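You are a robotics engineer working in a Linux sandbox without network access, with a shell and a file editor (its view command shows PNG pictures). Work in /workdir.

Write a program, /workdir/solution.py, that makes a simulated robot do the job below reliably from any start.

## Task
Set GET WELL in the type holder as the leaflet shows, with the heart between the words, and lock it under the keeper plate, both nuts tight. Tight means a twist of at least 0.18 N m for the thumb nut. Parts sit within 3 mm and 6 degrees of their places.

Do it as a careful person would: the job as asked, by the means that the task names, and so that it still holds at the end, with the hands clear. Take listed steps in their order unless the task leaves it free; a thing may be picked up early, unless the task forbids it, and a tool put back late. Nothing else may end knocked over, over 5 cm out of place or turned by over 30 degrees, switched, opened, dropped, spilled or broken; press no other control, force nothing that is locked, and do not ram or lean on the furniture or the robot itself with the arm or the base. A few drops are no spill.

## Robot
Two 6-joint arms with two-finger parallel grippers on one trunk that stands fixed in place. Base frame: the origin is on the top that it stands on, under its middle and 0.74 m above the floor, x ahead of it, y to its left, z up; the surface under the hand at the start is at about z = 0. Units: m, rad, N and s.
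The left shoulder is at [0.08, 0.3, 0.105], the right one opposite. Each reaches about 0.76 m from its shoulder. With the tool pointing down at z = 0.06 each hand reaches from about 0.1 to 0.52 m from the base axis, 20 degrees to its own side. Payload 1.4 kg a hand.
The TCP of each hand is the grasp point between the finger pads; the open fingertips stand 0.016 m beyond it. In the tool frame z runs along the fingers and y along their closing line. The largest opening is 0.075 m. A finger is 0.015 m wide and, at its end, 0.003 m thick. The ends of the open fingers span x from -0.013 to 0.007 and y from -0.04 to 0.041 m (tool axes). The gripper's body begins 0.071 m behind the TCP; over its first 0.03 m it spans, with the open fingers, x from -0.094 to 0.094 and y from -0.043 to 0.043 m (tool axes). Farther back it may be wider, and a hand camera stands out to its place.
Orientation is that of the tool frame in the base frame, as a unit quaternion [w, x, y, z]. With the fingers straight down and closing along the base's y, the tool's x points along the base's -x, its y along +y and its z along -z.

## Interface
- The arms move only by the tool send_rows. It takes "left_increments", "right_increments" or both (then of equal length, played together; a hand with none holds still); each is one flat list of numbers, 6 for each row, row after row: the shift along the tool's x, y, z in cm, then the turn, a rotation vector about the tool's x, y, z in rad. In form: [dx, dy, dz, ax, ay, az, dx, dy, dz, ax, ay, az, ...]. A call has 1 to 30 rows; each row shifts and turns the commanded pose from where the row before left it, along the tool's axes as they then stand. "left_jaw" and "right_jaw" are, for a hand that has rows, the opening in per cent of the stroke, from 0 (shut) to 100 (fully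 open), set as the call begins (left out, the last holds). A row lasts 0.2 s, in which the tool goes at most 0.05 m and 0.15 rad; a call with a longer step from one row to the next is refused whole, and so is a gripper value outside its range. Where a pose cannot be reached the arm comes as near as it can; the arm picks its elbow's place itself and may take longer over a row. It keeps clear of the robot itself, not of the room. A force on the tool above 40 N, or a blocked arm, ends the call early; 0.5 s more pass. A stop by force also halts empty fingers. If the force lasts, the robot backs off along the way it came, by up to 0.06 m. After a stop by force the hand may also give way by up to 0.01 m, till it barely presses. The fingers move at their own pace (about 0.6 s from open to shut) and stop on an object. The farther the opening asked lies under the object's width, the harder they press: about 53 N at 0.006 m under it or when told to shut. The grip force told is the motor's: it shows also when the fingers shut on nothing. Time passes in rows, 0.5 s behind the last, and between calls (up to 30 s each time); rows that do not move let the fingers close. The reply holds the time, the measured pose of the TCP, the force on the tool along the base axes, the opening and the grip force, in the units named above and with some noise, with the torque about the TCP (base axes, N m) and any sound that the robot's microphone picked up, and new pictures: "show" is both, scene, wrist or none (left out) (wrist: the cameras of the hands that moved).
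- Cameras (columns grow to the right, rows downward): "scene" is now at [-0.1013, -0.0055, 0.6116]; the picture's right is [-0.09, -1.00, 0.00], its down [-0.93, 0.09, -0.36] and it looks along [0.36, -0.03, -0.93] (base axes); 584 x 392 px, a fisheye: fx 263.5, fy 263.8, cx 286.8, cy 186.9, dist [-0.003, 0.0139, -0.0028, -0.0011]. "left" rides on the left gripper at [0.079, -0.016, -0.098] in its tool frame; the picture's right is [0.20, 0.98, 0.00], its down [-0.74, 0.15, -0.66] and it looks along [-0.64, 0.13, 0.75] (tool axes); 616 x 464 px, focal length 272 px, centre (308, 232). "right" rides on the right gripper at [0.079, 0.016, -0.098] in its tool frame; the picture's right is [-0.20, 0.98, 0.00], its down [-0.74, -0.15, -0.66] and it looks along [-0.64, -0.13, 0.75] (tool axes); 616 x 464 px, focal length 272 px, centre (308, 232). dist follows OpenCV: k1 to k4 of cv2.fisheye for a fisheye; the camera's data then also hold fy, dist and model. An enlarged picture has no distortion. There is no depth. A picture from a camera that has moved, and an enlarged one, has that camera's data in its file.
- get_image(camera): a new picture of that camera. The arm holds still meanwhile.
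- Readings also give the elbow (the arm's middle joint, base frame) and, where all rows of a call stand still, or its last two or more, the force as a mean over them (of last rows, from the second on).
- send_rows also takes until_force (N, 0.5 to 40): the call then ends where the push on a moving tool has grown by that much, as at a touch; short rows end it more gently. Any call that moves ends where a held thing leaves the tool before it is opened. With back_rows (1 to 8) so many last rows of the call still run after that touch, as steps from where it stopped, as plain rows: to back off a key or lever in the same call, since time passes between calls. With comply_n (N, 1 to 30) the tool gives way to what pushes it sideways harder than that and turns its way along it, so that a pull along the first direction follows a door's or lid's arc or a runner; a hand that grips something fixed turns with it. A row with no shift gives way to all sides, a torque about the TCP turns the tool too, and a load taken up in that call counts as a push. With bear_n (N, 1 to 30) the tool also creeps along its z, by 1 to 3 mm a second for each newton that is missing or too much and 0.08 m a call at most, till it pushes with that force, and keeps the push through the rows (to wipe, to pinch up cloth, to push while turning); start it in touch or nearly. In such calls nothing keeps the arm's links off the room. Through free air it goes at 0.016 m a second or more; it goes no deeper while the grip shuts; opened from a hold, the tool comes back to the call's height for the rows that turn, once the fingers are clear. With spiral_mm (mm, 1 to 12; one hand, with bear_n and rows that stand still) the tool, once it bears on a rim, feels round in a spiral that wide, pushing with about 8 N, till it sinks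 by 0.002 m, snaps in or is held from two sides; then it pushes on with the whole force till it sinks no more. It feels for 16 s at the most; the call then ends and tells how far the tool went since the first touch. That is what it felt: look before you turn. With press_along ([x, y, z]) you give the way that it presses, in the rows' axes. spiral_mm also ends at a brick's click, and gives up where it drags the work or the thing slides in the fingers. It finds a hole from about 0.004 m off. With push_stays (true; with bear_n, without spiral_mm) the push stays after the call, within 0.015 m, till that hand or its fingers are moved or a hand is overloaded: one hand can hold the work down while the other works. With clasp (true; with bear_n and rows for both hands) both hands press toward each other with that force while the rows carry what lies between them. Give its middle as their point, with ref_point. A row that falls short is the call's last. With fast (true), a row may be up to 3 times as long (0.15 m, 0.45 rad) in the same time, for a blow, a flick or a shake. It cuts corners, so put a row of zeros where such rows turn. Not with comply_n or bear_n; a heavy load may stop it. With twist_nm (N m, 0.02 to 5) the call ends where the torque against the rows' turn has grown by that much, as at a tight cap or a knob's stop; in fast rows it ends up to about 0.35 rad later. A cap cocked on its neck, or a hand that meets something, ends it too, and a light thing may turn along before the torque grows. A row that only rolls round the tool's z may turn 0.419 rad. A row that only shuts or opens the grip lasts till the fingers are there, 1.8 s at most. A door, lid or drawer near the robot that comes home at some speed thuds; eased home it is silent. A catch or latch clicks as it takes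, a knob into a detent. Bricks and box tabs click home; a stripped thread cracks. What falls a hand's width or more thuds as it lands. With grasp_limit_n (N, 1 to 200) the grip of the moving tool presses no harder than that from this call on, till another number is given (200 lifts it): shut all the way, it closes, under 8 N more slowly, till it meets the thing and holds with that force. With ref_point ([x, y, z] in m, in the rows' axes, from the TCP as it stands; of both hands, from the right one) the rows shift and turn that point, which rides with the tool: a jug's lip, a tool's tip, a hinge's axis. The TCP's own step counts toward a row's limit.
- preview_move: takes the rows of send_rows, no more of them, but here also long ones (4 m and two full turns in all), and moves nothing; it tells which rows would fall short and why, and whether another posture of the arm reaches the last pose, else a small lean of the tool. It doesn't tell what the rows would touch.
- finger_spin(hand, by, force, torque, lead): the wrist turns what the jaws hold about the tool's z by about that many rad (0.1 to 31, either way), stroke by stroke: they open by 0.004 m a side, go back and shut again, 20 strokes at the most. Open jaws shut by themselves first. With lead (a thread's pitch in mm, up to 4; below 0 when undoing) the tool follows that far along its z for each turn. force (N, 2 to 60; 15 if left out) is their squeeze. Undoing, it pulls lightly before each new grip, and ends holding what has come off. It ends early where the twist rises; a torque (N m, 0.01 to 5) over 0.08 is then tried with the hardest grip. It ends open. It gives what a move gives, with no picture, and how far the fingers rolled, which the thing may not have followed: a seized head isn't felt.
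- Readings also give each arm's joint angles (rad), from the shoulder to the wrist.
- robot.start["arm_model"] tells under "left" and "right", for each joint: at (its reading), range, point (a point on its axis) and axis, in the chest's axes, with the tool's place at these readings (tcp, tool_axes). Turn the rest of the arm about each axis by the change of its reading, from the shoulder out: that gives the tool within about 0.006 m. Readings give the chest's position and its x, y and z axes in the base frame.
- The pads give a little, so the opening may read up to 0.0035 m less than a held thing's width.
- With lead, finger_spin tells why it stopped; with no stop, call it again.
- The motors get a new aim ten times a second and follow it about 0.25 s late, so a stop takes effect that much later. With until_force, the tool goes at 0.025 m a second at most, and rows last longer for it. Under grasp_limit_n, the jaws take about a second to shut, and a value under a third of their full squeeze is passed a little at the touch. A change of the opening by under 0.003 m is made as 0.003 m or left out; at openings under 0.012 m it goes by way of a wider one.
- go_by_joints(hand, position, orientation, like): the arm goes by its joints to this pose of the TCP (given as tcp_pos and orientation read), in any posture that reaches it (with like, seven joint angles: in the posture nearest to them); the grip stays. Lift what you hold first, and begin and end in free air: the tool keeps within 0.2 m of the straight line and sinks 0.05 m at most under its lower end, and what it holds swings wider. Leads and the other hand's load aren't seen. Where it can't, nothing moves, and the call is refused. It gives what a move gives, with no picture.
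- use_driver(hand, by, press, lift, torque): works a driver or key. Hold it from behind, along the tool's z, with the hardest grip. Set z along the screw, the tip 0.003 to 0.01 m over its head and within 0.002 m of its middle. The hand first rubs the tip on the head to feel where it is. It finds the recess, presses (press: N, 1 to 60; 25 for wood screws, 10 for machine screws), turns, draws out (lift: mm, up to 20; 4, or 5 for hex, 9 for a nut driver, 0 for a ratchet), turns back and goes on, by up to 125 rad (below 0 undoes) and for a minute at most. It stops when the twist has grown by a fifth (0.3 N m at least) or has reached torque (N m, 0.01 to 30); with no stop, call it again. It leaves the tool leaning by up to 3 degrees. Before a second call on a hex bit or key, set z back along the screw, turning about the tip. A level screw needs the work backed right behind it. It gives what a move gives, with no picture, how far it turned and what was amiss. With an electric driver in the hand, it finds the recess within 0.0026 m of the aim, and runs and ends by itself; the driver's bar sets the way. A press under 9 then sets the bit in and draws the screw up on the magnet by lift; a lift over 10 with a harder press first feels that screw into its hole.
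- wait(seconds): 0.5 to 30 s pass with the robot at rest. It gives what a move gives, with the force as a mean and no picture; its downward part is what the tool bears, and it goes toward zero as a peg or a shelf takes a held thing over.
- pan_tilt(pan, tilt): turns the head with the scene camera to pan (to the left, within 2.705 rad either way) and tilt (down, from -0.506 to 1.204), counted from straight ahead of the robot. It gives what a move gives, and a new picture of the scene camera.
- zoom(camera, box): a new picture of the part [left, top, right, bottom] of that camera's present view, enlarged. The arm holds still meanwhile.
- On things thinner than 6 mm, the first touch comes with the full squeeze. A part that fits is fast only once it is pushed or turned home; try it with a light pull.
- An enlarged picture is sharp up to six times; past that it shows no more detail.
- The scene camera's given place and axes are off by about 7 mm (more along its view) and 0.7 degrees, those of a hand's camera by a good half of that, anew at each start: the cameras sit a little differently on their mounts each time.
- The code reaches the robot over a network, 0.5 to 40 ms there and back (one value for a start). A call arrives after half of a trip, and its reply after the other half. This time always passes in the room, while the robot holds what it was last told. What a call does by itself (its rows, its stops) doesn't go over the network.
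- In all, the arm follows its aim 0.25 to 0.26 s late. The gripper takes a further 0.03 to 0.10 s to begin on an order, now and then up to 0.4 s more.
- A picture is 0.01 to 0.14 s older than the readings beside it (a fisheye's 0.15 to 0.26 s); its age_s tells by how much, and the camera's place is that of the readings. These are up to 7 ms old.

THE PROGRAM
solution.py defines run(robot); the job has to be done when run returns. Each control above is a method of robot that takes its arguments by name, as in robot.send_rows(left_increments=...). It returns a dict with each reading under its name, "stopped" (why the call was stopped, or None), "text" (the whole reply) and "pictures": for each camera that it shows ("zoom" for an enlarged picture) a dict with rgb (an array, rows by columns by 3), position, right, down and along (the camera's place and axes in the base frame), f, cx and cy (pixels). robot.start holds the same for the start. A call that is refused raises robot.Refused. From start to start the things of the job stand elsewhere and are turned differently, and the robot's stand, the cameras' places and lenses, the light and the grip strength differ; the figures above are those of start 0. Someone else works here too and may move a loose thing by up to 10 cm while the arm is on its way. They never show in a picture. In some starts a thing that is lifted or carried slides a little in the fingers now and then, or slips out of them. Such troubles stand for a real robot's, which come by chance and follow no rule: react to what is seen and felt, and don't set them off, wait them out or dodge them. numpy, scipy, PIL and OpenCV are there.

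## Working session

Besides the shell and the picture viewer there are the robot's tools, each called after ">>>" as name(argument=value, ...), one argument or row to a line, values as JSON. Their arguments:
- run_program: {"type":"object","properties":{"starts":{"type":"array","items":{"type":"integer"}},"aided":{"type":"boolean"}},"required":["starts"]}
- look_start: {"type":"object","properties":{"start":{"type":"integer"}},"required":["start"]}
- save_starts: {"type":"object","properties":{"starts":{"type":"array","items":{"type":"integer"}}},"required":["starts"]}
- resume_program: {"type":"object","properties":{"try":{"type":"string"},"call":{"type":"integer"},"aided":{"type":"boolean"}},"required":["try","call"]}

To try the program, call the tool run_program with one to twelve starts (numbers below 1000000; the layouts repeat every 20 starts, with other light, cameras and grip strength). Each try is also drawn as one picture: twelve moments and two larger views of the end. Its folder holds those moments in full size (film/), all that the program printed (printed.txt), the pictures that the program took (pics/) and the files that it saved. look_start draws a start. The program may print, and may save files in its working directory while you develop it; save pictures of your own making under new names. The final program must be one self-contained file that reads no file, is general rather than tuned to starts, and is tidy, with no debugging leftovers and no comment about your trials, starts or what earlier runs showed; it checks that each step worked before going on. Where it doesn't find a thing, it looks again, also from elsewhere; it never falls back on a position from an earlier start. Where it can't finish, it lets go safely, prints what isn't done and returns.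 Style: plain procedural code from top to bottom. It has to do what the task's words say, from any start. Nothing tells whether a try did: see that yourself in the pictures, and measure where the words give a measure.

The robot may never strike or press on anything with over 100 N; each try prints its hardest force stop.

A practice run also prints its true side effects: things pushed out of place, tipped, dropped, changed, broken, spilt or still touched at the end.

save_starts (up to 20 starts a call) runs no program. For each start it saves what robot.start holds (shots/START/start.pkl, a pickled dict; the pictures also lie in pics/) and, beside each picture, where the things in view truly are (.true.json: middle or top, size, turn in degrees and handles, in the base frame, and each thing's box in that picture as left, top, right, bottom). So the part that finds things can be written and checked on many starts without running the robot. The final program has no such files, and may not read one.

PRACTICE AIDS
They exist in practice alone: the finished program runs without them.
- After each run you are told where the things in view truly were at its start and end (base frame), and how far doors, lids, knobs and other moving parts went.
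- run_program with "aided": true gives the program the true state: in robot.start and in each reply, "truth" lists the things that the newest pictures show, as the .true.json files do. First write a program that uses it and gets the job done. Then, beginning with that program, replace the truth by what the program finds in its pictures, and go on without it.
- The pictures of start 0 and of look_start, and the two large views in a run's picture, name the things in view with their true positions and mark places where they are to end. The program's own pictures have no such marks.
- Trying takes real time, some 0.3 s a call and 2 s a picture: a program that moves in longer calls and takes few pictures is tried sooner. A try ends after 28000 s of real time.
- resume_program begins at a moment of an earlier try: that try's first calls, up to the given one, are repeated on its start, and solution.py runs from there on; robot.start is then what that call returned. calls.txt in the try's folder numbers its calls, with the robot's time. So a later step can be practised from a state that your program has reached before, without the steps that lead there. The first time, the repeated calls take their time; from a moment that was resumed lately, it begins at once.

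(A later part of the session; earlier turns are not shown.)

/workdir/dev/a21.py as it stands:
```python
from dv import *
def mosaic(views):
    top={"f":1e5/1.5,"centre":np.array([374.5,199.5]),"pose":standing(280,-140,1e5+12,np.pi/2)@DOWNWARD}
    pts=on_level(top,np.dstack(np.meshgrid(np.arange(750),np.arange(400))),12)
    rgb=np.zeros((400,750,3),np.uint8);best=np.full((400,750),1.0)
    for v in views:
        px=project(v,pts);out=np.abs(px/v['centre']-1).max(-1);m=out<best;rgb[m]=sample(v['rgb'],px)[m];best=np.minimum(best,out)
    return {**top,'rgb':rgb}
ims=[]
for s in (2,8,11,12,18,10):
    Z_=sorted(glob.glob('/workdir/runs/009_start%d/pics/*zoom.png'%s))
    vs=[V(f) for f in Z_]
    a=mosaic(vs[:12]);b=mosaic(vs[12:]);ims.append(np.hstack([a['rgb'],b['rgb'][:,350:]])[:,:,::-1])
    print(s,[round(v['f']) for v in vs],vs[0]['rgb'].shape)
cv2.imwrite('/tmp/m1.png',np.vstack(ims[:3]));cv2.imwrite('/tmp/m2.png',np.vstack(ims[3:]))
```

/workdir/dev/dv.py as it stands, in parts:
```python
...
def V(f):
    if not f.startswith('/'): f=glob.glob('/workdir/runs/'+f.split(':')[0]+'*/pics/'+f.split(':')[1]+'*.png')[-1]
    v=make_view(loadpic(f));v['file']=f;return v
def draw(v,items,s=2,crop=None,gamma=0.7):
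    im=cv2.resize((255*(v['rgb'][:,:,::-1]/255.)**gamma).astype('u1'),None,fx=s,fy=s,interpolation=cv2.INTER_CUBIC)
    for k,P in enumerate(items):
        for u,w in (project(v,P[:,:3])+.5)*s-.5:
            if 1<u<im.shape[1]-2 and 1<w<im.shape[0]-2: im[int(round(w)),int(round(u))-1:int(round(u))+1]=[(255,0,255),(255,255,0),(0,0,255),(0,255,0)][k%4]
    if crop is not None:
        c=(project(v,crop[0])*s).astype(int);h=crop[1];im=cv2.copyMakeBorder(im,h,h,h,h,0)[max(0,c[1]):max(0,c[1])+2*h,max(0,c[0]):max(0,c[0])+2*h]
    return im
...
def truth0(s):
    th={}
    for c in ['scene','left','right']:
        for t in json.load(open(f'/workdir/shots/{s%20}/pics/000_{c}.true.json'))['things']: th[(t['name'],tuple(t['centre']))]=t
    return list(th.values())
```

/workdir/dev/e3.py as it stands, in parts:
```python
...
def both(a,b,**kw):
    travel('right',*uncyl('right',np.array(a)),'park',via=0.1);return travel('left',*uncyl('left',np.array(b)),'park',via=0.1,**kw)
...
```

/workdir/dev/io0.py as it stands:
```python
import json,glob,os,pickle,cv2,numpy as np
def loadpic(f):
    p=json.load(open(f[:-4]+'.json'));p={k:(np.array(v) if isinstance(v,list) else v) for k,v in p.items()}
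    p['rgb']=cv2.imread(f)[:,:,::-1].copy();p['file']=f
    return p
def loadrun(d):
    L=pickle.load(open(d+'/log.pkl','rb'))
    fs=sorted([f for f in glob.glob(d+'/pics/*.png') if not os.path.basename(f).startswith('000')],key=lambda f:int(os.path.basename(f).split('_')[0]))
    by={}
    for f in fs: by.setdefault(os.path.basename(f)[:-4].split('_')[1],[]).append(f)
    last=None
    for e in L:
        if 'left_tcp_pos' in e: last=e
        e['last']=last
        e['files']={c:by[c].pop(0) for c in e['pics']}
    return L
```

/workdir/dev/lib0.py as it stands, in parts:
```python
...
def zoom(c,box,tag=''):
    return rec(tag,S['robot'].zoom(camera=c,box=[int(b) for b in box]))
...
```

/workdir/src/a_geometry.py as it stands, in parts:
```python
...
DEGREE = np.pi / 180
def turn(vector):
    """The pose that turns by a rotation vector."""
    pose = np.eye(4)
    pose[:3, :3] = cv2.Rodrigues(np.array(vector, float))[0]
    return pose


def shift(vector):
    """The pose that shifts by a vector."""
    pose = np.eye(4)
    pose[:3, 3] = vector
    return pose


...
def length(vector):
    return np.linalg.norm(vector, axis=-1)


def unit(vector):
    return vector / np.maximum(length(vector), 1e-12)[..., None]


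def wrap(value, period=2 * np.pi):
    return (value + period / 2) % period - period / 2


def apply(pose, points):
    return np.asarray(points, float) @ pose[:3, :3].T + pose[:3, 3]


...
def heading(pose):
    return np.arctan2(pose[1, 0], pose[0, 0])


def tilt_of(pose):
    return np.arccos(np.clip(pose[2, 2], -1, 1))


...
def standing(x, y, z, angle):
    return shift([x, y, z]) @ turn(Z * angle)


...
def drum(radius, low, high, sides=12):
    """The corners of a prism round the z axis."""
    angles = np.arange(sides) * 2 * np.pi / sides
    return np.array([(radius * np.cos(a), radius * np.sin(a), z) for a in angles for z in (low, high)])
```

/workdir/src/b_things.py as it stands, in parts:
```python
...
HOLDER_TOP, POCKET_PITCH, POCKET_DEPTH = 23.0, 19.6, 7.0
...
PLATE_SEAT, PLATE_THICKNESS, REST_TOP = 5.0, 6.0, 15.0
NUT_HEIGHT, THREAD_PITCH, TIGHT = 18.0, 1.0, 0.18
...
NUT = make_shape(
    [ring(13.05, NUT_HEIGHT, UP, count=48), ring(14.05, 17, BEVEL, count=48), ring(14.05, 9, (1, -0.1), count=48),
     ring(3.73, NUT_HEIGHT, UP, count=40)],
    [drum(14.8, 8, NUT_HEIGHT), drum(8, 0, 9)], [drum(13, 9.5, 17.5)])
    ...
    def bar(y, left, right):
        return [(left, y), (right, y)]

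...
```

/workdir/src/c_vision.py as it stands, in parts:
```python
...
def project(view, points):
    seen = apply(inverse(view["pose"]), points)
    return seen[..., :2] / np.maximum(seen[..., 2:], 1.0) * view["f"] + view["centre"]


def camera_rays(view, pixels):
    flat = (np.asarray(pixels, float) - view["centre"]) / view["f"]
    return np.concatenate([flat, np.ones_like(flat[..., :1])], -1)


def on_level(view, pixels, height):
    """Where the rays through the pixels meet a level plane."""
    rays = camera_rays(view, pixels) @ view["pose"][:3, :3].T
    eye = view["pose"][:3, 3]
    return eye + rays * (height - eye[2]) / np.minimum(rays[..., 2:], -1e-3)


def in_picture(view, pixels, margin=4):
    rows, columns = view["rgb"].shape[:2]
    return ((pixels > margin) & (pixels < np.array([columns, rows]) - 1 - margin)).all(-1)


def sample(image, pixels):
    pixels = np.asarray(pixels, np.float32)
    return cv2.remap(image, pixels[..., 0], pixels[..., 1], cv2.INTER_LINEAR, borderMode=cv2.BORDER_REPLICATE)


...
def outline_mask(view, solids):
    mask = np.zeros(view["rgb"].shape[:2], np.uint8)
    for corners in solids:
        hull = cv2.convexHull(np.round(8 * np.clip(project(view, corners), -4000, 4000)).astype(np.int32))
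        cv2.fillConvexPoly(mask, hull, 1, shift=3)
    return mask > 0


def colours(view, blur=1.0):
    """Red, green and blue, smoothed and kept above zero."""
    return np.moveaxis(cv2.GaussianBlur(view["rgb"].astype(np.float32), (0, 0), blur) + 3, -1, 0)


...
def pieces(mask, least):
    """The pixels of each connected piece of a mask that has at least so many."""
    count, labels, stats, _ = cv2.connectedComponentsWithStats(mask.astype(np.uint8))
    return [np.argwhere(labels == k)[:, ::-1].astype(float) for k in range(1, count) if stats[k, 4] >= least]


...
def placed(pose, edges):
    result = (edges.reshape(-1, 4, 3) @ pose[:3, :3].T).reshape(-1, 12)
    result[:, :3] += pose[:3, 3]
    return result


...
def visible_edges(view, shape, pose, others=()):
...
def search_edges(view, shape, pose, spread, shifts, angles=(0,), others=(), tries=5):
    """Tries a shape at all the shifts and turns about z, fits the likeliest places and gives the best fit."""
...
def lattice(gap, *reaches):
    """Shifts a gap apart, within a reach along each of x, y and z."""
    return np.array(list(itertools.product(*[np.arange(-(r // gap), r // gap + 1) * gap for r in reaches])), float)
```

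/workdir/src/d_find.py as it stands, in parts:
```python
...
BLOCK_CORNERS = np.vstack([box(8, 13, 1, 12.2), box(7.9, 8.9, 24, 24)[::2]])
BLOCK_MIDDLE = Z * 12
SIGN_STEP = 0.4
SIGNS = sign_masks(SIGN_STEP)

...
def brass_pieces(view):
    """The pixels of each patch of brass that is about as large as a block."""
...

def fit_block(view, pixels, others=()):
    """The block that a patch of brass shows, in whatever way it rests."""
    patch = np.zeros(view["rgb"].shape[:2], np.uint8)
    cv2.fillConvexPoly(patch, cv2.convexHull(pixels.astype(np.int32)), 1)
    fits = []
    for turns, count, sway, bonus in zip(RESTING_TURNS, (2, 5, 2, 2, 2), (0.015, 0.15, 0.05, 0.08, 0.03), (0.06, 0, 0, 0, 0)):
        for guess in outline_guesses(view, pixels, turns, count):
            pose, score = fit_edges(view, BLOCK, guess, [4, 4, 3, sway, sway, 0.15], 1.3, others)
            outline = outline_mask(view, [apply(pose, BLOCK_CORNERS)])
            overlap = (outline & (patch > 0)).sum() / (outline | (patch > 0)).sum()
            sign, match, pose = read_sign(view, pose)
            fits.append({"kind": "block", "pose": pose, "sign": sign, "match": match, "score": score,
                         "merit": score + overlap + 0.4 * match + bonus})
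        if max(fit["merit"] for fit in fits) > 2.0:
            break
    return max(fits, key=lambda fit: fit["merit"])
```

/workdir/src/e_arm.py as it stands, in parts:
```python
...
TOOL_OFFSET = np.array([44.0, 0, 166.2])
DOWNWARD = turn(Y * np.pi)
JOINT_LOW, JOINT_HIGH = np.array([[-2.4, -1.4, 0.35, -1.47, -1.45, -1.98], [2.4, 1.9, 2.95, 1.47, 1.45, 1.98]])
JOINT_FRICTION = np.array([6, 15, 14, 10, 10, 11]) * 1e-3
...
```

View /tmp/m1.png

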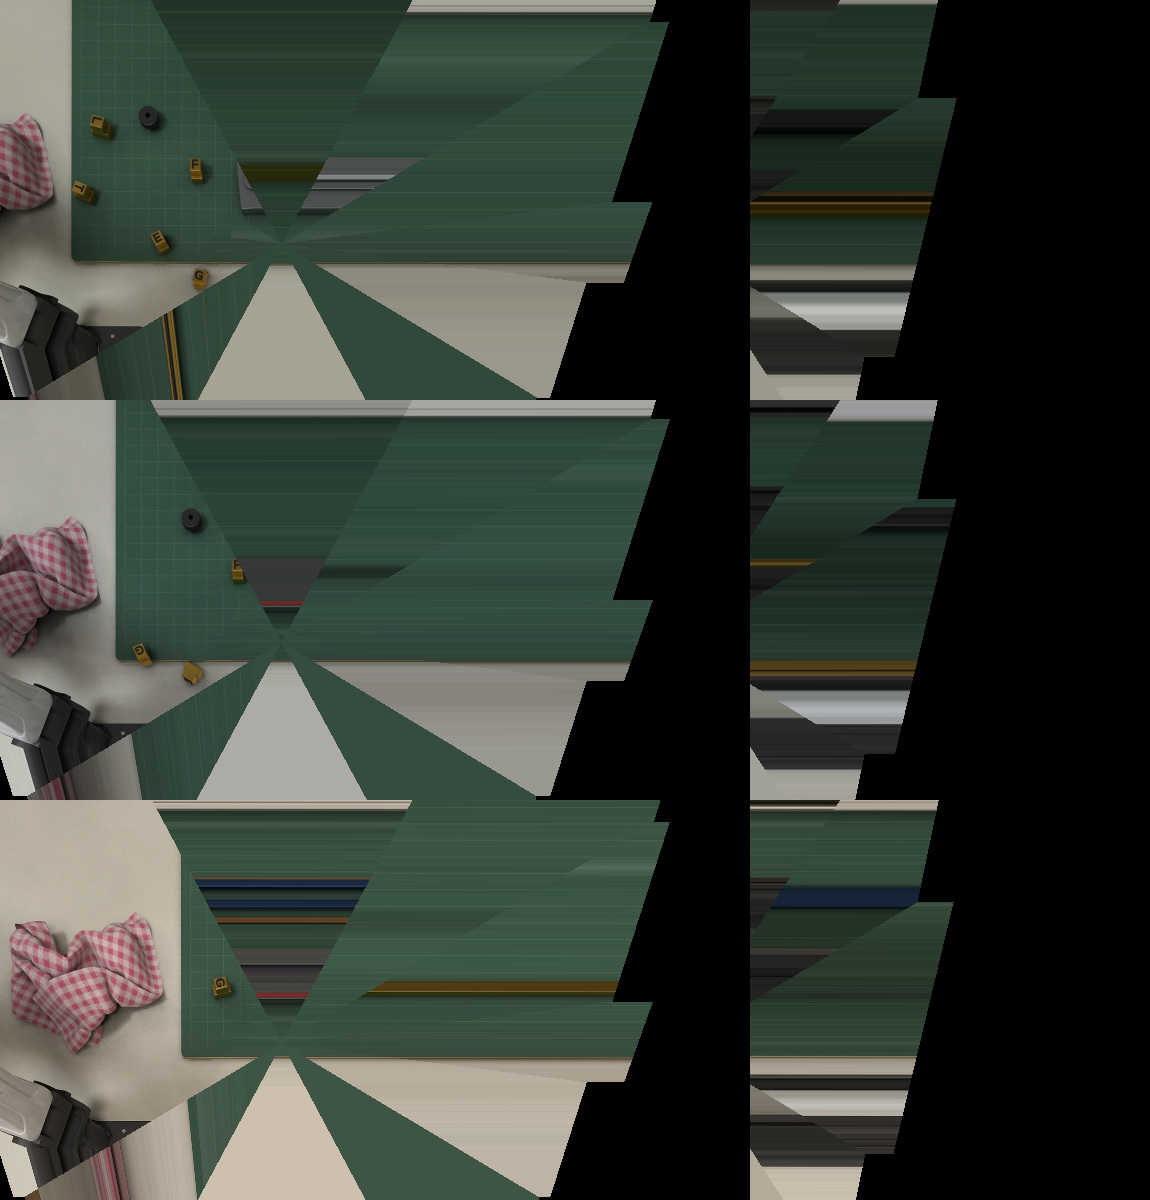

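View /tmp/m2.png

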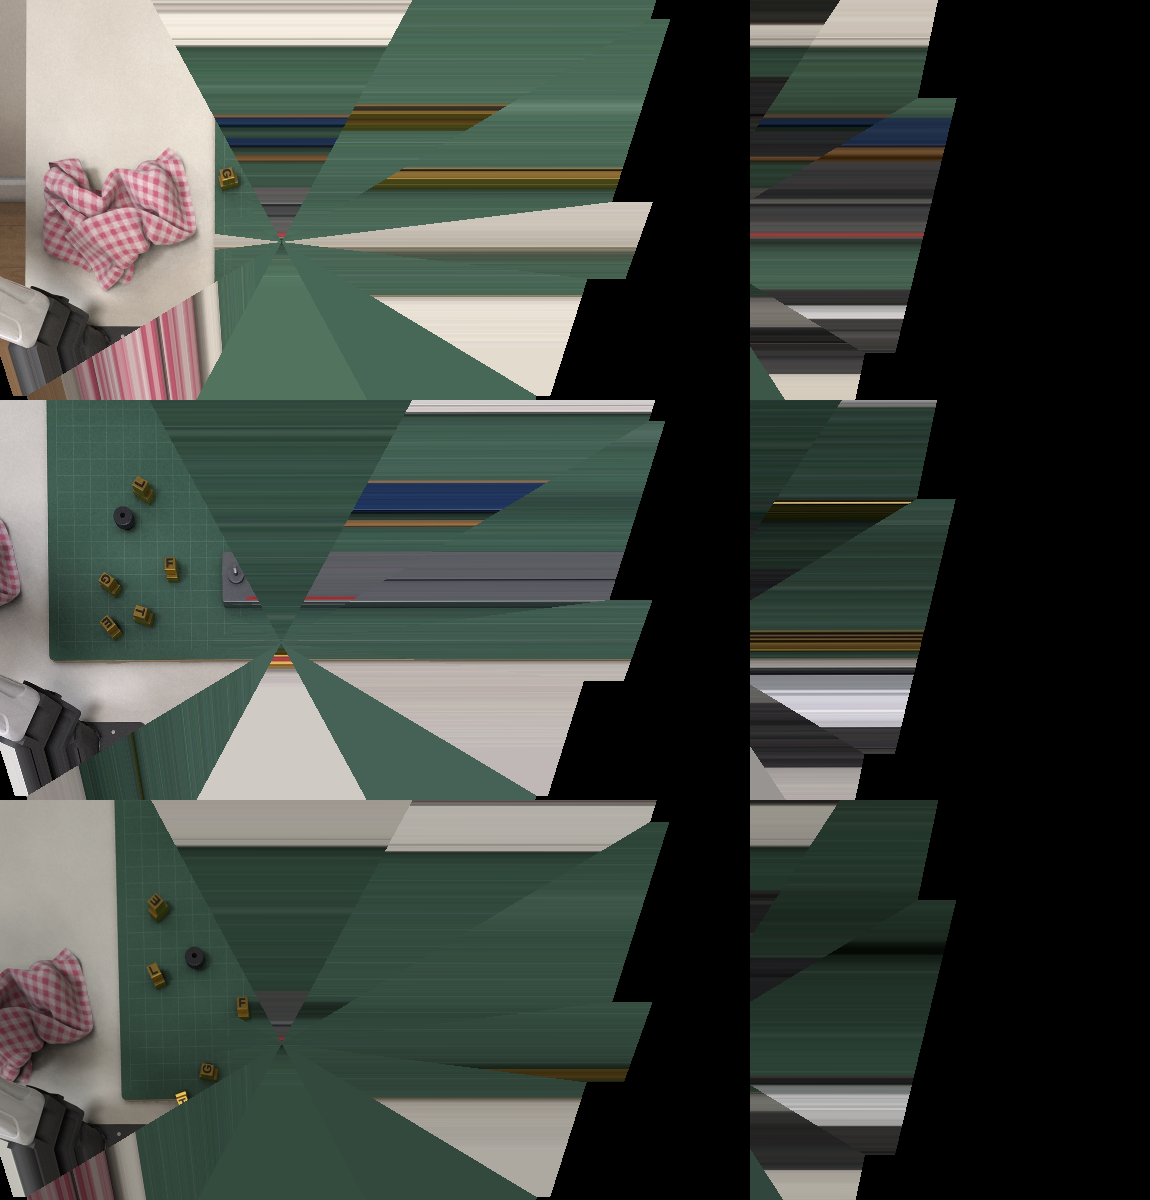

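```bash
cd /workdir/dev; sed -i "s/out=np.abs(px\/v\['centre'\]-1).max(-1)/out=np.abs(2*px\/v['rgb'].shape[1::-1]-1).max(-1)/" a21.py; python a21.py >/dev/null; python - <<'E'
import cv2,numpy as np
a=np.vstack([cv2.imread('/tmp/m1.png'),cv2.imread('/tmp/m2.png')])
a=(255*(a/255.)**0.7).astype('u1')
cv2.imwrite('/tmp/m1.png',np.vstack([a[400:1200],a[1200:1600]]))
E
```

```text
(no output)
```

View /tmp/m1.png

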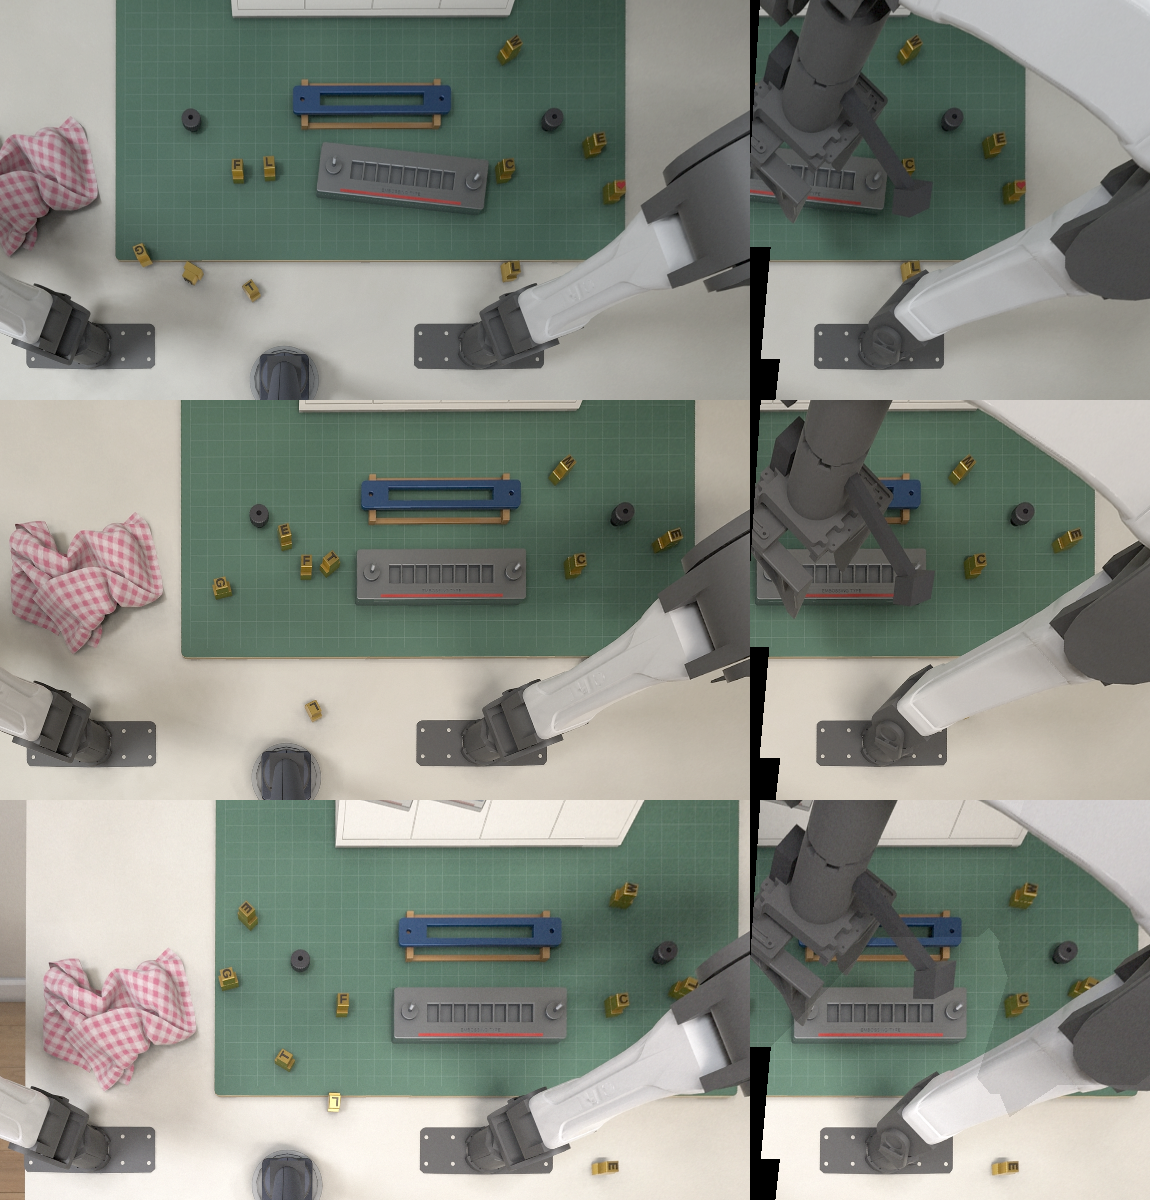

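```bash
cd /workdir; cat >> src/d_find.py <<'E'
def dark_pieces(view, others=()):
    """The pixels of each dark grey patch that is about as large as a nut."""
    red, green, blue = colours(view, 1.5)
    scale = view["f"] / view["pose"][2, 3]
    grey = (green < 1.16 * red) & (blue < 1.5 * red) & (red < 1.35 * blue) & ~outline_mask(view, others)
    found = []
    for limit in (60, 105):
        size = np.ones((max(3, round(3 * scale)),) * 2, np.uint8)
        for pixels in pieces(cv2.morphologyEx((grey & (green < limit)).astype(np.uint8), cv2.MORPH_OPEN, size), 40):
            seen = unit(camera_rays(view, pixels.mean(0)))[2]
            distance = length(on_level(view, pixels.mean(0), 17) - view["pose"][:3, 3]) * seen ** 1.5
            widths = np.array(cv2.minAreaRect(pixels.astype(np.float32))[1]) * distance / view["f"]
            if widths.min() > 16 and 24 < widths.max() < 44 and in_picture(view, pixels, 0).all():
                found.append(pixels)
    return found


def fit_nut(view, pixels, others=()):
    """The nut that a dark patch shows."""
    guess = shift(on_level(view, pixels.mean(0), 17) - Z * 13)
    pose, score = search_edges(view, NUT, guess, [5, 5, 4, 0.02, 0.02, 1e-3], lattice(1.5, 6, 6, 0), (0,), others, 3)
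    return {"kind": "nut", "pose": pose, "sign": None, "match": 0.0, "score": score, "merit": 1 + score}


def things_in(view, others=(), near=None):
    """The blocks and nuts that a picture shows, all or those about a point."""
    patches = [(fit_block, pixels) for pixels in brass_pieces(view)]
    patches += [(fit_nut, pixels) for pixels in dark_pieces(view, others)]
    fits = [fit(view, pixels, others) for fit, pixels in patches
            if near is None or length(on_level(view, pixels.mean(0), near[2]) - near) < 40]
    return [fit for fit in fits if fit["merit"] > 1.3 and abs(fit["pose"][2, 3] - 15) < 35]


def top_view(views, level):
    """The pictures joined into one of a level plane, as a camera would see it from far above."""
    top = {"f": 1e5 / MAP_STEP, "centre": np.array([279.5, 159.5]),
           "pose": standing(280, -140, 1e5 + level, np.pi / 2) @ DOWNWARD, "rgb": np.zeros((320, 560, 3), np.uint8)}
    points = on_level(top, np.dstack(np.meshgrid(np.arange(560), np.arange(320))), level)
    best = np.ones(points.shape[:2])
    for view in views:
        pixels = project(view, points)
        off_centre = np.abs(2 * pixels / view["rgb"].shape[1::-1] - 1).max(-1)
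        top["rgb"][off_centre < best] = sample(view["rgb"], pixels)[off_centre < best]
        best = np.minimum(best, off_centre)
    return top


def find_bar(top, mask, level, size, widest):
    """The pose of the long piece of a mask that is nearest to a size, with its y away from the robot; or None."""
    bars = []
    for pixels in pieces(cv2.morphologyEx(mask.astype(np.uint8), cv2.MORPH_CLOSE, np.ones((3, 3), np.uint8)), 60):
        middle, sides, angle = cv2.minAreaRect(on_level(top, pixels, level)[:, :2].astype(np.float32))
        angle = wrap(angle * DEGREE + (np.pi / 2 if sides[1] > sides[0] else 0) + np.pi / 2, np.pi) - np.pi / 2
        if abs(max(sides) - size) < 0.25 * size and min(sides) < widest:
            bars.append((abs(max(sides) - size), standing(*middle, level, angle)))
    return min(bars, key=lambda bar: bar[0])[1] if bars else None


def find_holder_and_plate(views):
    """Where the scene's pictures show the holder, by its red stripe, and the blue plate; None for what they don't."""
    top = top_view(views, HOLDER_TOP)
    red, green, blue = colours(top, 0.5)
    stripe = find_bar(top, (red > 1.45 * green) & (red > 1.35 * blue), HOLDER_TOP, 180, 14)
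    plate = find_bar(top, (blue > 1.5 * red) & (blue > 1.25 * green), REST_TOP + PLATE_THICKNESS, 236, 65)
    return {"holder": None if stripe is None else stripe @ shift(Y * 32.5),
            "plate": None if plate is None else plate @ shift(-Z * PLATE_THICKNESS)}


E
python - <<'E'
import re
s=open('/workdir/src/d_find.py').read()
s=s.replace("SIGN_STEP = 0.4\n","SIGN_STEP, MAP_STEP = 0.4, 2.0\n")
s=s.replace('''"merit": score + overlap + 0.4 * match + bonus})
        if max(fit["merit"] for fit in fits) > 2.0:
            break
    return max(fits, key=lambda fit: fit["merit"])

def dark''','''"merit": score + overlap + 0.4 * match + bonus})
        if max(fit["merit"] for fit in fits) > 2.0:
            break
    return max(fits, key=lambda fit: fit["merit"])


def dark''')
open('/workdir/src/d_find.py','w').write(s)
s=open('/workdir/src/e_arm.py').read()
s=s.replace("DOWNWARD = turn(Y * np.pi)\n","")
open('/workdir/src/e_arm.py','w').write(s)
s=open('/workdir/src/a_geometry.py').read()
s=s.replace('''    return np.array([(radius * np.cos(a), radius * np.sin(a), z) for a in angles for z in (low, high)])
''','''    return np.array([(radius * np.cos(a), radius * np.sin(a), z) for a in angles for z in (low, high)])


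DOWNWARD = turn(Y * np.pi)
''')
open('/workdir/src/a_geometry.py','w').write(s)
E
grep -n -B3 "^def dark_pieces" src/d_find.py
cd dev; cat > a22.py <<'E'
from dv import *
import time
for s in (2,8,11,12,18,10):
    t0=time.time()
    vs=[V(f) for f in sorted(glob.glob('/workdir/runs/009_start%d/pics/*zoom.png'%s))][:12]
    T=truth0(s);print('==',s)
    for k,p in find_holder_and_plate(vs).items():
        t=[t for t in T if k in t['name'] and 'rest' not in t['name']][0];print(k,None if p is None else ((p[:2,3]-1e3*np.array(t['centre'][:2])).round(),round(heading(p)/DEGREE-t['yaw'],1)))
    out=[]
    for i,v in enumerate(vs):
        for f in things_in(v):
            c=apply(f['pose'],Z*12);t=min(T,key=lambda t:length(1e3*np.array(t['centre'][:2])-c[:2]));d=c-1e3*np.array(t['centre'])
            out.append((t['name'].replace('letter ','').replace(' block','') if length(d[:2])<25 else '??%s'%c[:2].round(),'%s:%s m%.2f/%.2f t%d d%d'%(f['kind'][0],f['sign'],f['merit'],f['match'],tilt_of(f['pose'])/DEGREE,length(d[:2]))))
    o={}
    for a,b in out: o.setdefault(a,[]).append(b)
    for a in sorted(o): print('  ',a,o[a])
    print(time.time()-t0)
E
python a22.py
```

```text
94-    return max(fits, key=lambda fit: fit["merit"])
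95-
96-
97:def dark_pieces(view, others=()):
== 2
holder (array([-1.,  3.]), np.float64(-0.3))
plate (array([-4.,  4.]), np.float64(-0.6))
   ??[ 320. -130.] ['n:None m1.41/0.00 t0 d64']
   ??[ 323. -169.] ['n:None m1.56/0.00 t1 d103']
   ??[ 325. -169.] ['n:None m1.60/0.00 t0 d103']
   ??[310. 389.] ['n:None m1.49/0.00 t0 d75']
   ??[770. -76.] ['n:None m1.59/0.00 t0 d261', 'n:None m1.59/0.00 t0 d261']
   c ['b:C m2.05/0.96 t0 d0', 'b:C m2.06/0.96 t0 d0']
   e ['b:E m1.99/0.97 t0 d7', 'b:E m2.14/0.98 t0 d6', 'b:E m1.94/0.98 t0 d7', 'b:E m2.14/0.99 t0 d7']
   f ['b:F m2.13/0.97 t0 d6', 'b:F m2.08/0.97 t0 d5', 'b:F m2.07/0.98 t0 d6', 'b:F m2.09/0.98 t0 d6']
   g ['b:G m2.13/0.95 t0 d6', 'b:G m2.10/0.95 t0 d6', 'b:G m2.07/0.95 t0 d6', 'b:G m2.04/0.95 t0 d6']
   gingham ['n:None m1.54/0.00 t0 d20']
   heart ['b:heart m2.18/0.98 t1 d2', 'b:heart m2.10/0.98 t0 d2', 'b:heart m2.06/0.96 t0 d3', 'b:heart m2.09/0.97 t0 d2', 'b:heart m2.06/0.98 t0 d2']
   l ['b:L m1.81/0.62 t0 d3', 'b:L m2.00/0.95 t0 d4', 'b:L m2.15/0.91 t0 d10', 'b:F m1.59/0.65 t89 d2', 'b:L m1.95/0.94 t0 d2', 'b:L m2.16/0.92 t0 d10']
   t ['b:T m2.10/0.98 t0 d8', 'b:T m2.11/0.98 t0 d8']
   thumb nut ['n:None m1.90/0.00 t0 d2', 'n:None m1.90/0.00 t0 d2', 'n:None m1.85/0.00 t0 d7', 'n:None m1.85/0.00 t0 d7', 'n:None m1.90/0.00 t0 d1', 'n:None m1.90/0.00 t0 d1', 'n:None m1.89/0.00 t0 d2', 'n:None m1.89/0.00 t0 d2', 'n:None m1.85/0.00 t0 d7', 'n:None m1.85/0.00 t0 d7']
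   w ['b:W m2.18/0.95 t0 d3']
9.331194639205933
== 8
holder (array([ 1., -3.]), np.float64(0.7))
plate (array([-5., -3.]), np.float64(0.0))
   ??[ 173. -343.] ['b:L m2.04/0.96 t0 d147']
   ??[ 174. -343.] ['b:L m2.10/0.96 t0 d146', 'b:L m2.10/0.96 t0 d146', 'b:L m2.05/0.96 t0 d146']
   ??[ 290. -497.] ['b:heart m2.08/0.92 t0 d76', 'b:heart m2.03/0.91 t0 d76']
   ??[ 291. -496.] ['b:heart m2.16/0.93 t1 d74']
   ??[ 304. -235.] ['n:None m1.47/0.00 t0 d59']
   ??[ 305. -235.] ['n:None m1.46/0.00 t0 d59']
   ??[ 761. -141.] ['n:None m1.65/0.00 t0 d105']
   ??[ 761. -143.] ['n:None m1.63/0.00 t0 d105', 'n:None m1.61/0.00 t0 d105', 'n:None m1.61/0.00 t0 d105']
   ??[306. 373.] ['n:None m1.51/0.00 t0 d41']
   ??[352. 431.] ['n:None m1.52/0.00 t0 d56']
   ??[352. 432.] ['n:None m1.45/0.00 t0 d56']
   c ['b:C m1.89/0.67 t0 d3', 'b:C m1.99/0.89 t0 d5', 'b:C m2.02/0.93 t0 d5']
   e ['b:E m2.16/0.86 t1 d4', 'b:None m1.70/0.00 t90 d7', 'n:None m1.38/0.00 t0 d14', 'b:None m1.67/0.00 t89 d7', 'n:None m1.41/0.00 t0 d19', 'b:E m2.01/0.85 t12 d2', 'b:E m2.00/0.89 t0 d5', 'b:None m1.69/0.00 t91 d7', 'b:None m1.67/0.00 t91 d7', 'b:E m2.11/0.93 t0 d5', 'b:E m2.00/0.92 t0 d5']
   f ['b:F m2.20/0.98 t0 d5', 'b:F m2.18/0.98 t0 d5', 'b:F m2.12/0.98 t0 d5']
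   g ['b:G m1.97/0.95 t0 d7', 'b:G m2.03/0.97 t0 d6']
   l ['b:L m2.22/0.98 t0 d4', 'b:L m2.22/0.98 t0 d5']
   t ['b:T m2.08/0.98 t0 d5', 'b:T m2.03/0.98 t0 d5']
   thumb nut ['n:None m1.89/0.00 t0 d4', 'n:None m1.89/0.00 t0 d4', 'n:None m1.88/0.00 t0 d4', 'n:None m1.88/0.00 t0 d4', 'n:None m1.84/0.00 t0 d6', 'n:None m1.84/0.00 t0 d6', 'n:None m1.85/0.00 t0 d6', 'n:None m1.85/0.00 t0 d6', 'n:None m1.88/0.00 t0 d4', 'n:None m1.88/0.00 t0 d4', 'n:None m1.87/0.00 t0 d4', 'n:None m1.87/0.00 t0 d4', 'n:None m1.85/0.00 t0 d6', 'n:None m1.85/0.00 t0 d6', 'n:None m1.86/0.00 t0 d5', 'n:None m1.86/0.00 t0 d5']
   w ['b:W m2.03/0.89 t0 d3', 'b:W m1.92/0.85 t11 d4', 'b:W m1.95/0.82 t0 d3']
13.26689338684082
== 11
holder (array([ 7., -5.]), np.float64(1.0))
plate (array([ 3., -5.]), np.float64(0.6))
   ??[ 312. -293.] ['n:None m1.53/0.00 t0 d63']
   ??[ 314. -283.] ['n:None m1.54/0.00 t1 d54']
   ??[ 314. -304.] ['n:None m1.51/0.00 t0 d74']
   ??[ 315. -303.] ['n:None m1.53/0.00 t0 d73']
   ??[ 316. -343.] ['n:None m1.66/0.00 t0 d86']
   ??[ 316. -344.] ['n:None m1.74/0.00 t0 d86']
   ??[ 318. -345.] ['n:None m1.63/0.00 t0 d84']
   ??[ 773. -264.] ['n:None m1.64/0.00 t0 d122']
   ??[ 774. -264.] ['n:None m1.65/0.00 t0 d122']
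   ??[ 930. -535.] ['b:F m1.37/0.66 t0 d410']
   ??[ 937. -520.] ['b:F m1.31/0.66 t0 d404']
   ??[ 946. -503.] ['b:F m1.39/0.67 t0 d398']
   ??[326. -37.] ['b:F m2.23/0.97 t1 d29', 'b:F m2.23/0.97 t0 d29']
   c ['b:C m2.19/0.93 t1 d12', 'b:C m1.99/0.83 t10 d8', 'b:C m2.13/0.94 t1 d11', 'b:C m1.93/0.68 t10 d7', 'b:C m2.03/0.90 t0 d12']
   e ['b:E m2.07/0.96 t1 d11', 'b:E m2.06/0.97 t0 d11']
   g ['b:G m2.23/0.93 t0 d9', 'b:G m2.22/0.93 t0 d9', 'b:G m2.16/0.93 t0 d9']
   l ['b:L m2.12/0.97 t0 d9', 'b:L m2.02/0.97 t0 d9']
   t ['b:T m2.25/0.97 t0 d9', 'b:T m2.10/0.97 t0 d9', 'b:T m2.25/0.97 t0 d9']
   thumb nut ['n:None m1.91/0.00 t0 d12', 'n:None m1.91/0.00 t0 d12', 'n:None m1.91/0.00 t0 d11', 'n:None m1.91/0.00 t0 d11', 'n:None m1.91/0.00 t0 d10', 'n:None m1.91/0.00 t0 d10', 'n:None m1.91/0.00 t0 d13', 'n:None m1.91/0.00 t0 d13', 'n:None m1.90/0.00 t0 d10', 'n:None m1.90/0.00 t0 d10']
   w ['b:L m1.80/0.63 t0 d12', 'b:W m1.79/0.66 t12 d8', 'b:L m1.76/0.63 t0 d11', 'b:W m1.87/0.66 t1 d12']
8.601360321044922
== 12
holder (array([  0., -14.]), np.float64(0.0))
plate (array([ -2., -12.]), np.float64(0.0))
   ??[ 269. -500.] ['b:None m1.72/0.00 t0 d82']
   ??[ 271. -499.] ['b:C m2.18/0.93 t1 d82']
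   ??[ 271. -500.] ['b:C m2.06/0.91 t0 d81']
   ??[ 347. -570.] ['n:None m1.87/0.00 t0 d55', 'n:None m1.87/0.00 t0 d55']
   ??[ 347. -571.] ['n:None m1.88/0.00 t0 d55', 'n:None m1.88/0.00 t0 d55']
   ??[ 348. -570.] ['n:None m1.91/0.00 t0 d56', 'n:None m1.91/0.00 t0 d56']
   ??[ 604. -530.] ['n:None m1.62/0.00 t0 d179']
   ??[ 712. -336.] ['n:None m1.63/0.00 t1 d120']
   e ['b:E m2.10/0.97 t1 d9', 'b:E m2.13/0.96 t1 d9']
   f ['b:F m2.07/0.96 t1 d11', 'b:F m2.06/0.97 t1 d11', 'b:F m2.07/0.96 t0 d11']
   g ['b:G m2.15/0.93 t1 d8', 'b:G m2.18/0.94 t1 d9', 'b:G m2.11/0.93 t1 d8']
   l ['b:L m2.03/0.93 t24 d9']
   t ['b:T m2.22/0.97 t0 d8', 'b:T m2.22/0.97 t0 d8']
   thumb nut ['n:None m1.89/0.00 t0 d9', 'n:None m1.89/0.00 t0 d9', 'n:None m1.88/0.00 t0 d9', 'n:None m1.88/0.00 t0 d9']
   w ['b:W m2.08/0.92 t1 d20', 'b:W m2.12/0.95 t0 d20', 'b:W m2.04/0.87 t0 d20']
8.403698921203613
== 18
holder (array([6., 8.]), np.float64(0.0))
plate (array([ 1., 10.]), np.float64(0.0))
   ??[ 215. -352.] ['b:E m2.02/0.90 t0 d101', 'b:E m2.09/0.93 t0 d101']
   ??[ 215. -353.] ['b:E m2.09/0.81 t0 d102']
   ??[ 216. -352.] ['b:E m2.18/0.93 t0 d101']
   ??[767. -23.] ['n:None m1.64/0.00 t1 d294']
   c ['b:C m2.04/0.97 t0 d11', 'b:C m1.97/0.90 t0 d10']
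   e ['b:E m2.15/0.97 t0 d9', 'b:E m2.14/0.96 t0 d10']
   f ['b:F m2.24/0.97 t0 d9', 'b:F m2.13/0.97 t0 d11', 'b:F m2.22/0.97 t0 d10', 'b:F m2.16/0.97 t0 d11']
   g ['b:G m2.11/0.95 t0 d11', 'b:G m2.12/0.94 t0 d11']
   heart ['b:heart m1.81/0.75 t24 d10', 'b:heart m1.89/0.96 t22 d10']
   l ['b:L m1.95/0.87 t6 d12', 'b:L m2.18/0.98 t0 d11', 'b:L m1.97/0.85 t0 d11', 'b:L m2.00/0.89 t1 d10', 'b:L m1.98/0.87 t11 d7']
   t ['b:T m2.19/0.98 t0 d9', 'b:T m2.18/0.98 t0 d9', 'b:T m2.20/0.98 t0 d9']
   thumb nut ['n:None m1.92/0.00 t0 d12', 'n:None m1.92/0.00 t0 d12', 'n:None m1.90/0.00 t0 d11', 'n:None m1.90/0.00 t0 d11', 'n:None m1.91/0.00 t0 d12', 'n:None m1.91/0.00 t0 d12', 'n:None m1.91/0.00 t0 d12', 'n:None m1.91/0.00 t0 d12', 'n:None m1.90/0.00 t0 d12', 'n:None m1.90/0.00 t0 d12']
   w ['b:W m1.74/0.72 t12 d10', 'b:W m1.94/0.83 t0 d10']
6.652850151062012
== 10
holder (array([2., 2.]), np.float64(0.1))
plate (array([-3.,  2.]), np.float64(0.2))
   ??[ 236. -150.] ['n:None m1.49/0.00 t0 d27']
   ??[ 245. -204.] ['n:None m1.54/0.00 t0 d27', 'n:None m1.53/0.00 t0 d28', 'n:None m1.53/0.00 t0 d28']
   ??[ 245. -226.] ['n:None m1.48/0.00 t0 d49']
   ??[ 246. -224.] ['n:None m1.49/0.00 t0 d48']
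   ??[ 250. -240.] ['n:None m1.50/0.00 t0 d64']
   ??[ 250. -242.] ['n:None m1.51/0.00 t0 d66']
   ??[ 703. -145.] ['n:None m1.64/0.00 t0 d99', 'n:None m1.64/0.00 t0 d99', 'n:None m1.62/0.00 t0 d99']
   ??[ 704. -145.] ['n:None m1.62/0.00 t0 d99']
   ??[ 845. -204.] ['n:None m1.72/0.00 t0 d250']
   ??[ 856. -418.] ['b:E m1.41/0.64 t106 d378']
   ??[ 860. -393.] ['b:L m1.82/0.78 t33 d362']
   ??[ 865. -135.] ['b:T m1.77/0.69 t1 d261']
   ??[265.  57.] ['b:F m2.20/0.98 t0 d100']
   ??[265.  58.] ['b:F m2.09/0.98 t0 d100']
   ??[266.  58.] ['b:F m2.20/0.98 t0 d100']
   ??[862. -93.] ['b:heart m1.38/0.68 t9 d262']
   c ['b:C m1.92/0.68 t0 d1', 'b:C m2.00/0.92 t0 d2', 'b:C m2.04/0.90 t0 d2', 'b:C m2.07/0.97 t0 d3']
   e ['b:E m2.18/0.89 t1 d2', 'b:E m2.10/0.94 t1 d3', 'b:E m2.10/0.96 t0 d2', 'b:E m2.14/0.96 t0 d1', 'b:E m2.05/0.91 t0 d2', 'b:E m2.06/0.95 t0 d3', 'b:E m2.19/0.96 t0 d0', 'b:E m2.13/0.95 t0 d1']
   g ['b:G m2.18/0.96 t0 d2', 'b:G m2.19/0.95 t0 d2', 'b:G m2.14/0.95 t0 d3']
   l ['b:L m2.13/0.85 t0 d2', 'b:L m1.85/0.79 t12 d0', 'b:L m2.01/0.95 t0 d2', 'b:L m2.15/0.98 t0 d0', 'b:L m1.89/0.72 t0 d0', 'b:L m2.01/0.94 t0 d2', 'b:L m2.16/0.98 t0 d0']
   t ['b:T m2.02/0.96 t31 d1', 'b:T m1.92/0.95 t33 d1', 'b:T m2.00/0.96 t31 d1', 'b:T m1.91/0.81 t22 d2']
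   thumb nut ['n:None m1.88/0.00 t0 d4', 'n:None m1.88/0.00 t0 d4', 'n:None m1.89/0.00 t0 d3', 'n:None m1.89/0.00 t0 d3', 'n:None m1.86/0.00 t0 d3', 'n:None m1.86/0.00 t0 d3', 'n:None m1.87/0.00 t0 d2', 'n:None m1.87/0.00 t0 d2', 'n:None m1.87/0.00 t0 d2', 'n:None m1.87/0.00 t0 d2', 'n:None m1.89/0.00 t0 d4', 'n:None m1.89/0.00 t0 d4', 'n:None m1.86/0.00 t0 d4', 'n:None m1.86/0.00 t0 d4', 'n:None m1.86/0.00 t0 d2', 'n:None m1.86/0.00 t0 d2', 'n:None m1.88/0.00 t0 d3', 'n:None m1.88/0.00 t0 d3']
   type holder ['n:None m1.54/0.00 t0 d8', 'n:None m1.50/0.00 t0 d2', 'n:None m1.52/0.00 t0 d10', 'n:None m1.51/0.00 t0 d12']
   w ['b:W m2.00/0.91 t0 d3', 'b:W m2.16/0.97 t0 d2', 'b:W m2.10/0.97 t0 d3', 'b:W m2.13/0.97 t0 d1']
15.006300926208496
```

```bash
cd /workdir; python - <<'E'
s=open('/workdir/src/d_find.py').read()
s=s.replace('''def fit_block(view, pixels, others=()):
    """The block that a patch of brass shows, in whatever way it rests."""
    patch = np.zeros(view["rgb"].shape[:2], np.uint8)
    cv2.fillConvexPoly(patch, cv2.convexHull(pixels.astype(np.int32)), 1)
    fits = []''','''def overlap(view, pixels, corners):
    """How much of a patch and of the outline of some corners is common to both."""
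    patch, outline = np.zeros(view["rgb"].shape[:2], np.uint8), outline_mask(view, [corners])
    cv2.fillConvexPoly(patch, cv2.convexHull(pixels.astype(np.int32)), 1)
    return (outline & (patch > 0)).sum() / (outline | (patch > 0)).sum()


def fit_block(view, pixels, others=()):
    """The block that a patch of brass shows, in whatever way it rests."""
    fits = []''')
s=s.replace('''            outline = outline_mask(view, [apply(pose, BLOCK_CORNERS)])
            overlap = (outline & (patch > 0)).sum() / (outline | (patch > 0)).sum()
''','')
s=s.replace('''            fits.append({"kind": "block", "pose": pose, "sign": sign, "match": match, "score": score,
                         "merit": score + overlap + 0.4 * match + bonus})''','''            merit = score + overlap(view, pixels, apply(pose, BLOCK_CORNERS)) + 0.4 * match + bonus
            fits.append({"kind": "block", "pose": pose, "sign": sign, "match": match, "merit": merit})''')
s=s.replace('''    return {"kind": "nut", "pose": pose, "sign": None, "match": 0.0, "score": score, "merit": 1 + score}''','''    merit = score + 2 * overlap(view, pixels, apply(pose, NUT_CORNERS)) - 0.9
    return {"kind": "nut", "pose": pose, "sign": None, "match": 0.0, "merit": merit}''')
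s=s.replace("BLOCK_MIDDLE = Z * 12\n","NUT_CORNERS = np.vstack([drum(14, 9, NUT_HEIGHT, 24), drum(8, 0, 9)])\nBLOCK_MIDDLE = Z * 12\n")
open('/workdir/src/d_find.py','w').write(s)
E
cd dev; cat > a23.py <<'E'
from dv import *
for s in (2,8,11,12,18,10):
    vs=[V(f) for f in sorted(glob.glob('/workdir/runs/009_start%d/pics/*zoom.png'%s))][:12]
    print(s,sorted([(round(float(f['merit']),2),*f['pose'][:2,3].round().astype(int).tolist()) for v in vs for f in [fit_nut(v,p) for p in dark_pieces(v)] if f['merit']>1.0 and f['pose'][0,3]<570])[::2])
ims=[]
for f in sorted(glob.glob('/workdir/runs/00[3-8]*/pics/*.png')):
    if 'scene' in f: continue
    v=V(f)
    if v['pose'][2,3]>450: continue
    for p in dark_pieces(v):
        r=fit_nut(v,p)
        if r['merit']>0.9:
            im=draw(v,[placed(r['pose'],visible_edges(v,NUT,r['pose']))],1,(apply(r['pose'],Z*12),int(25*v['f']/length(r['pose'][:3,3]-v['pose'][:3,3]))));im=cv2.resize(im,(110,110));cv2.putText(im,'%.2f %d'%(r['merit'],v['f']),(2,12),0,.4,(0,255,255));ims.append(im)
print(len(ims));ims=ims[::len(ims)//84+1];ims+=[ims[0]*0]*(-len(ims)%12)
cv2.imwrite('/tmp/m1.png',np.vstack([np.hstack(ims[i:i+12]) for i in range(0,len(ims),12)]))
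E
python a23.py
```

```text
2 [(1.41, 394, -349), (1.42, 399, 197), (1.43, 398, 197), (1.48, 393, -348), (1.55, 394, -348)]
8 [(1.02, 352, 431), (1.29, 398, -404), (1.29, 398, -404), (1.34, 397, 134), (1.38, 398, 134), (1.38, 398, 135), (1.4, 398, 134), (1.44, 398, -403), (1.45, 398, -404)]
11 [(1.16, 318, -346), (1.18, 316, -343), (1.54, 406, -508), (1.58, 405, -507), (1.68, 403, 33), (1.68, 403, 33), (1.69, 405, -507)]
12 [(1.43, 333, -28), (1.56, 348, -570), (1.63, 347, -571), (1.65, 347, -570), (1.7, 333, -28)]
18 [(1.51, 401, -305), (1.53, 399, 234), (1.57, 399, 235), (1.59, 401, -305), (1.61, 402, -305)]
10 [(1.32, 353, -410), (1.4, 353, -411), (1.45, 354, -411), (1.5, 353, -411), (1.51, 340, 129), (1.53, 353, -411), (1.54, 339, 129), (1.54, 340, 129), (1.55, 340, 129)]
269
```

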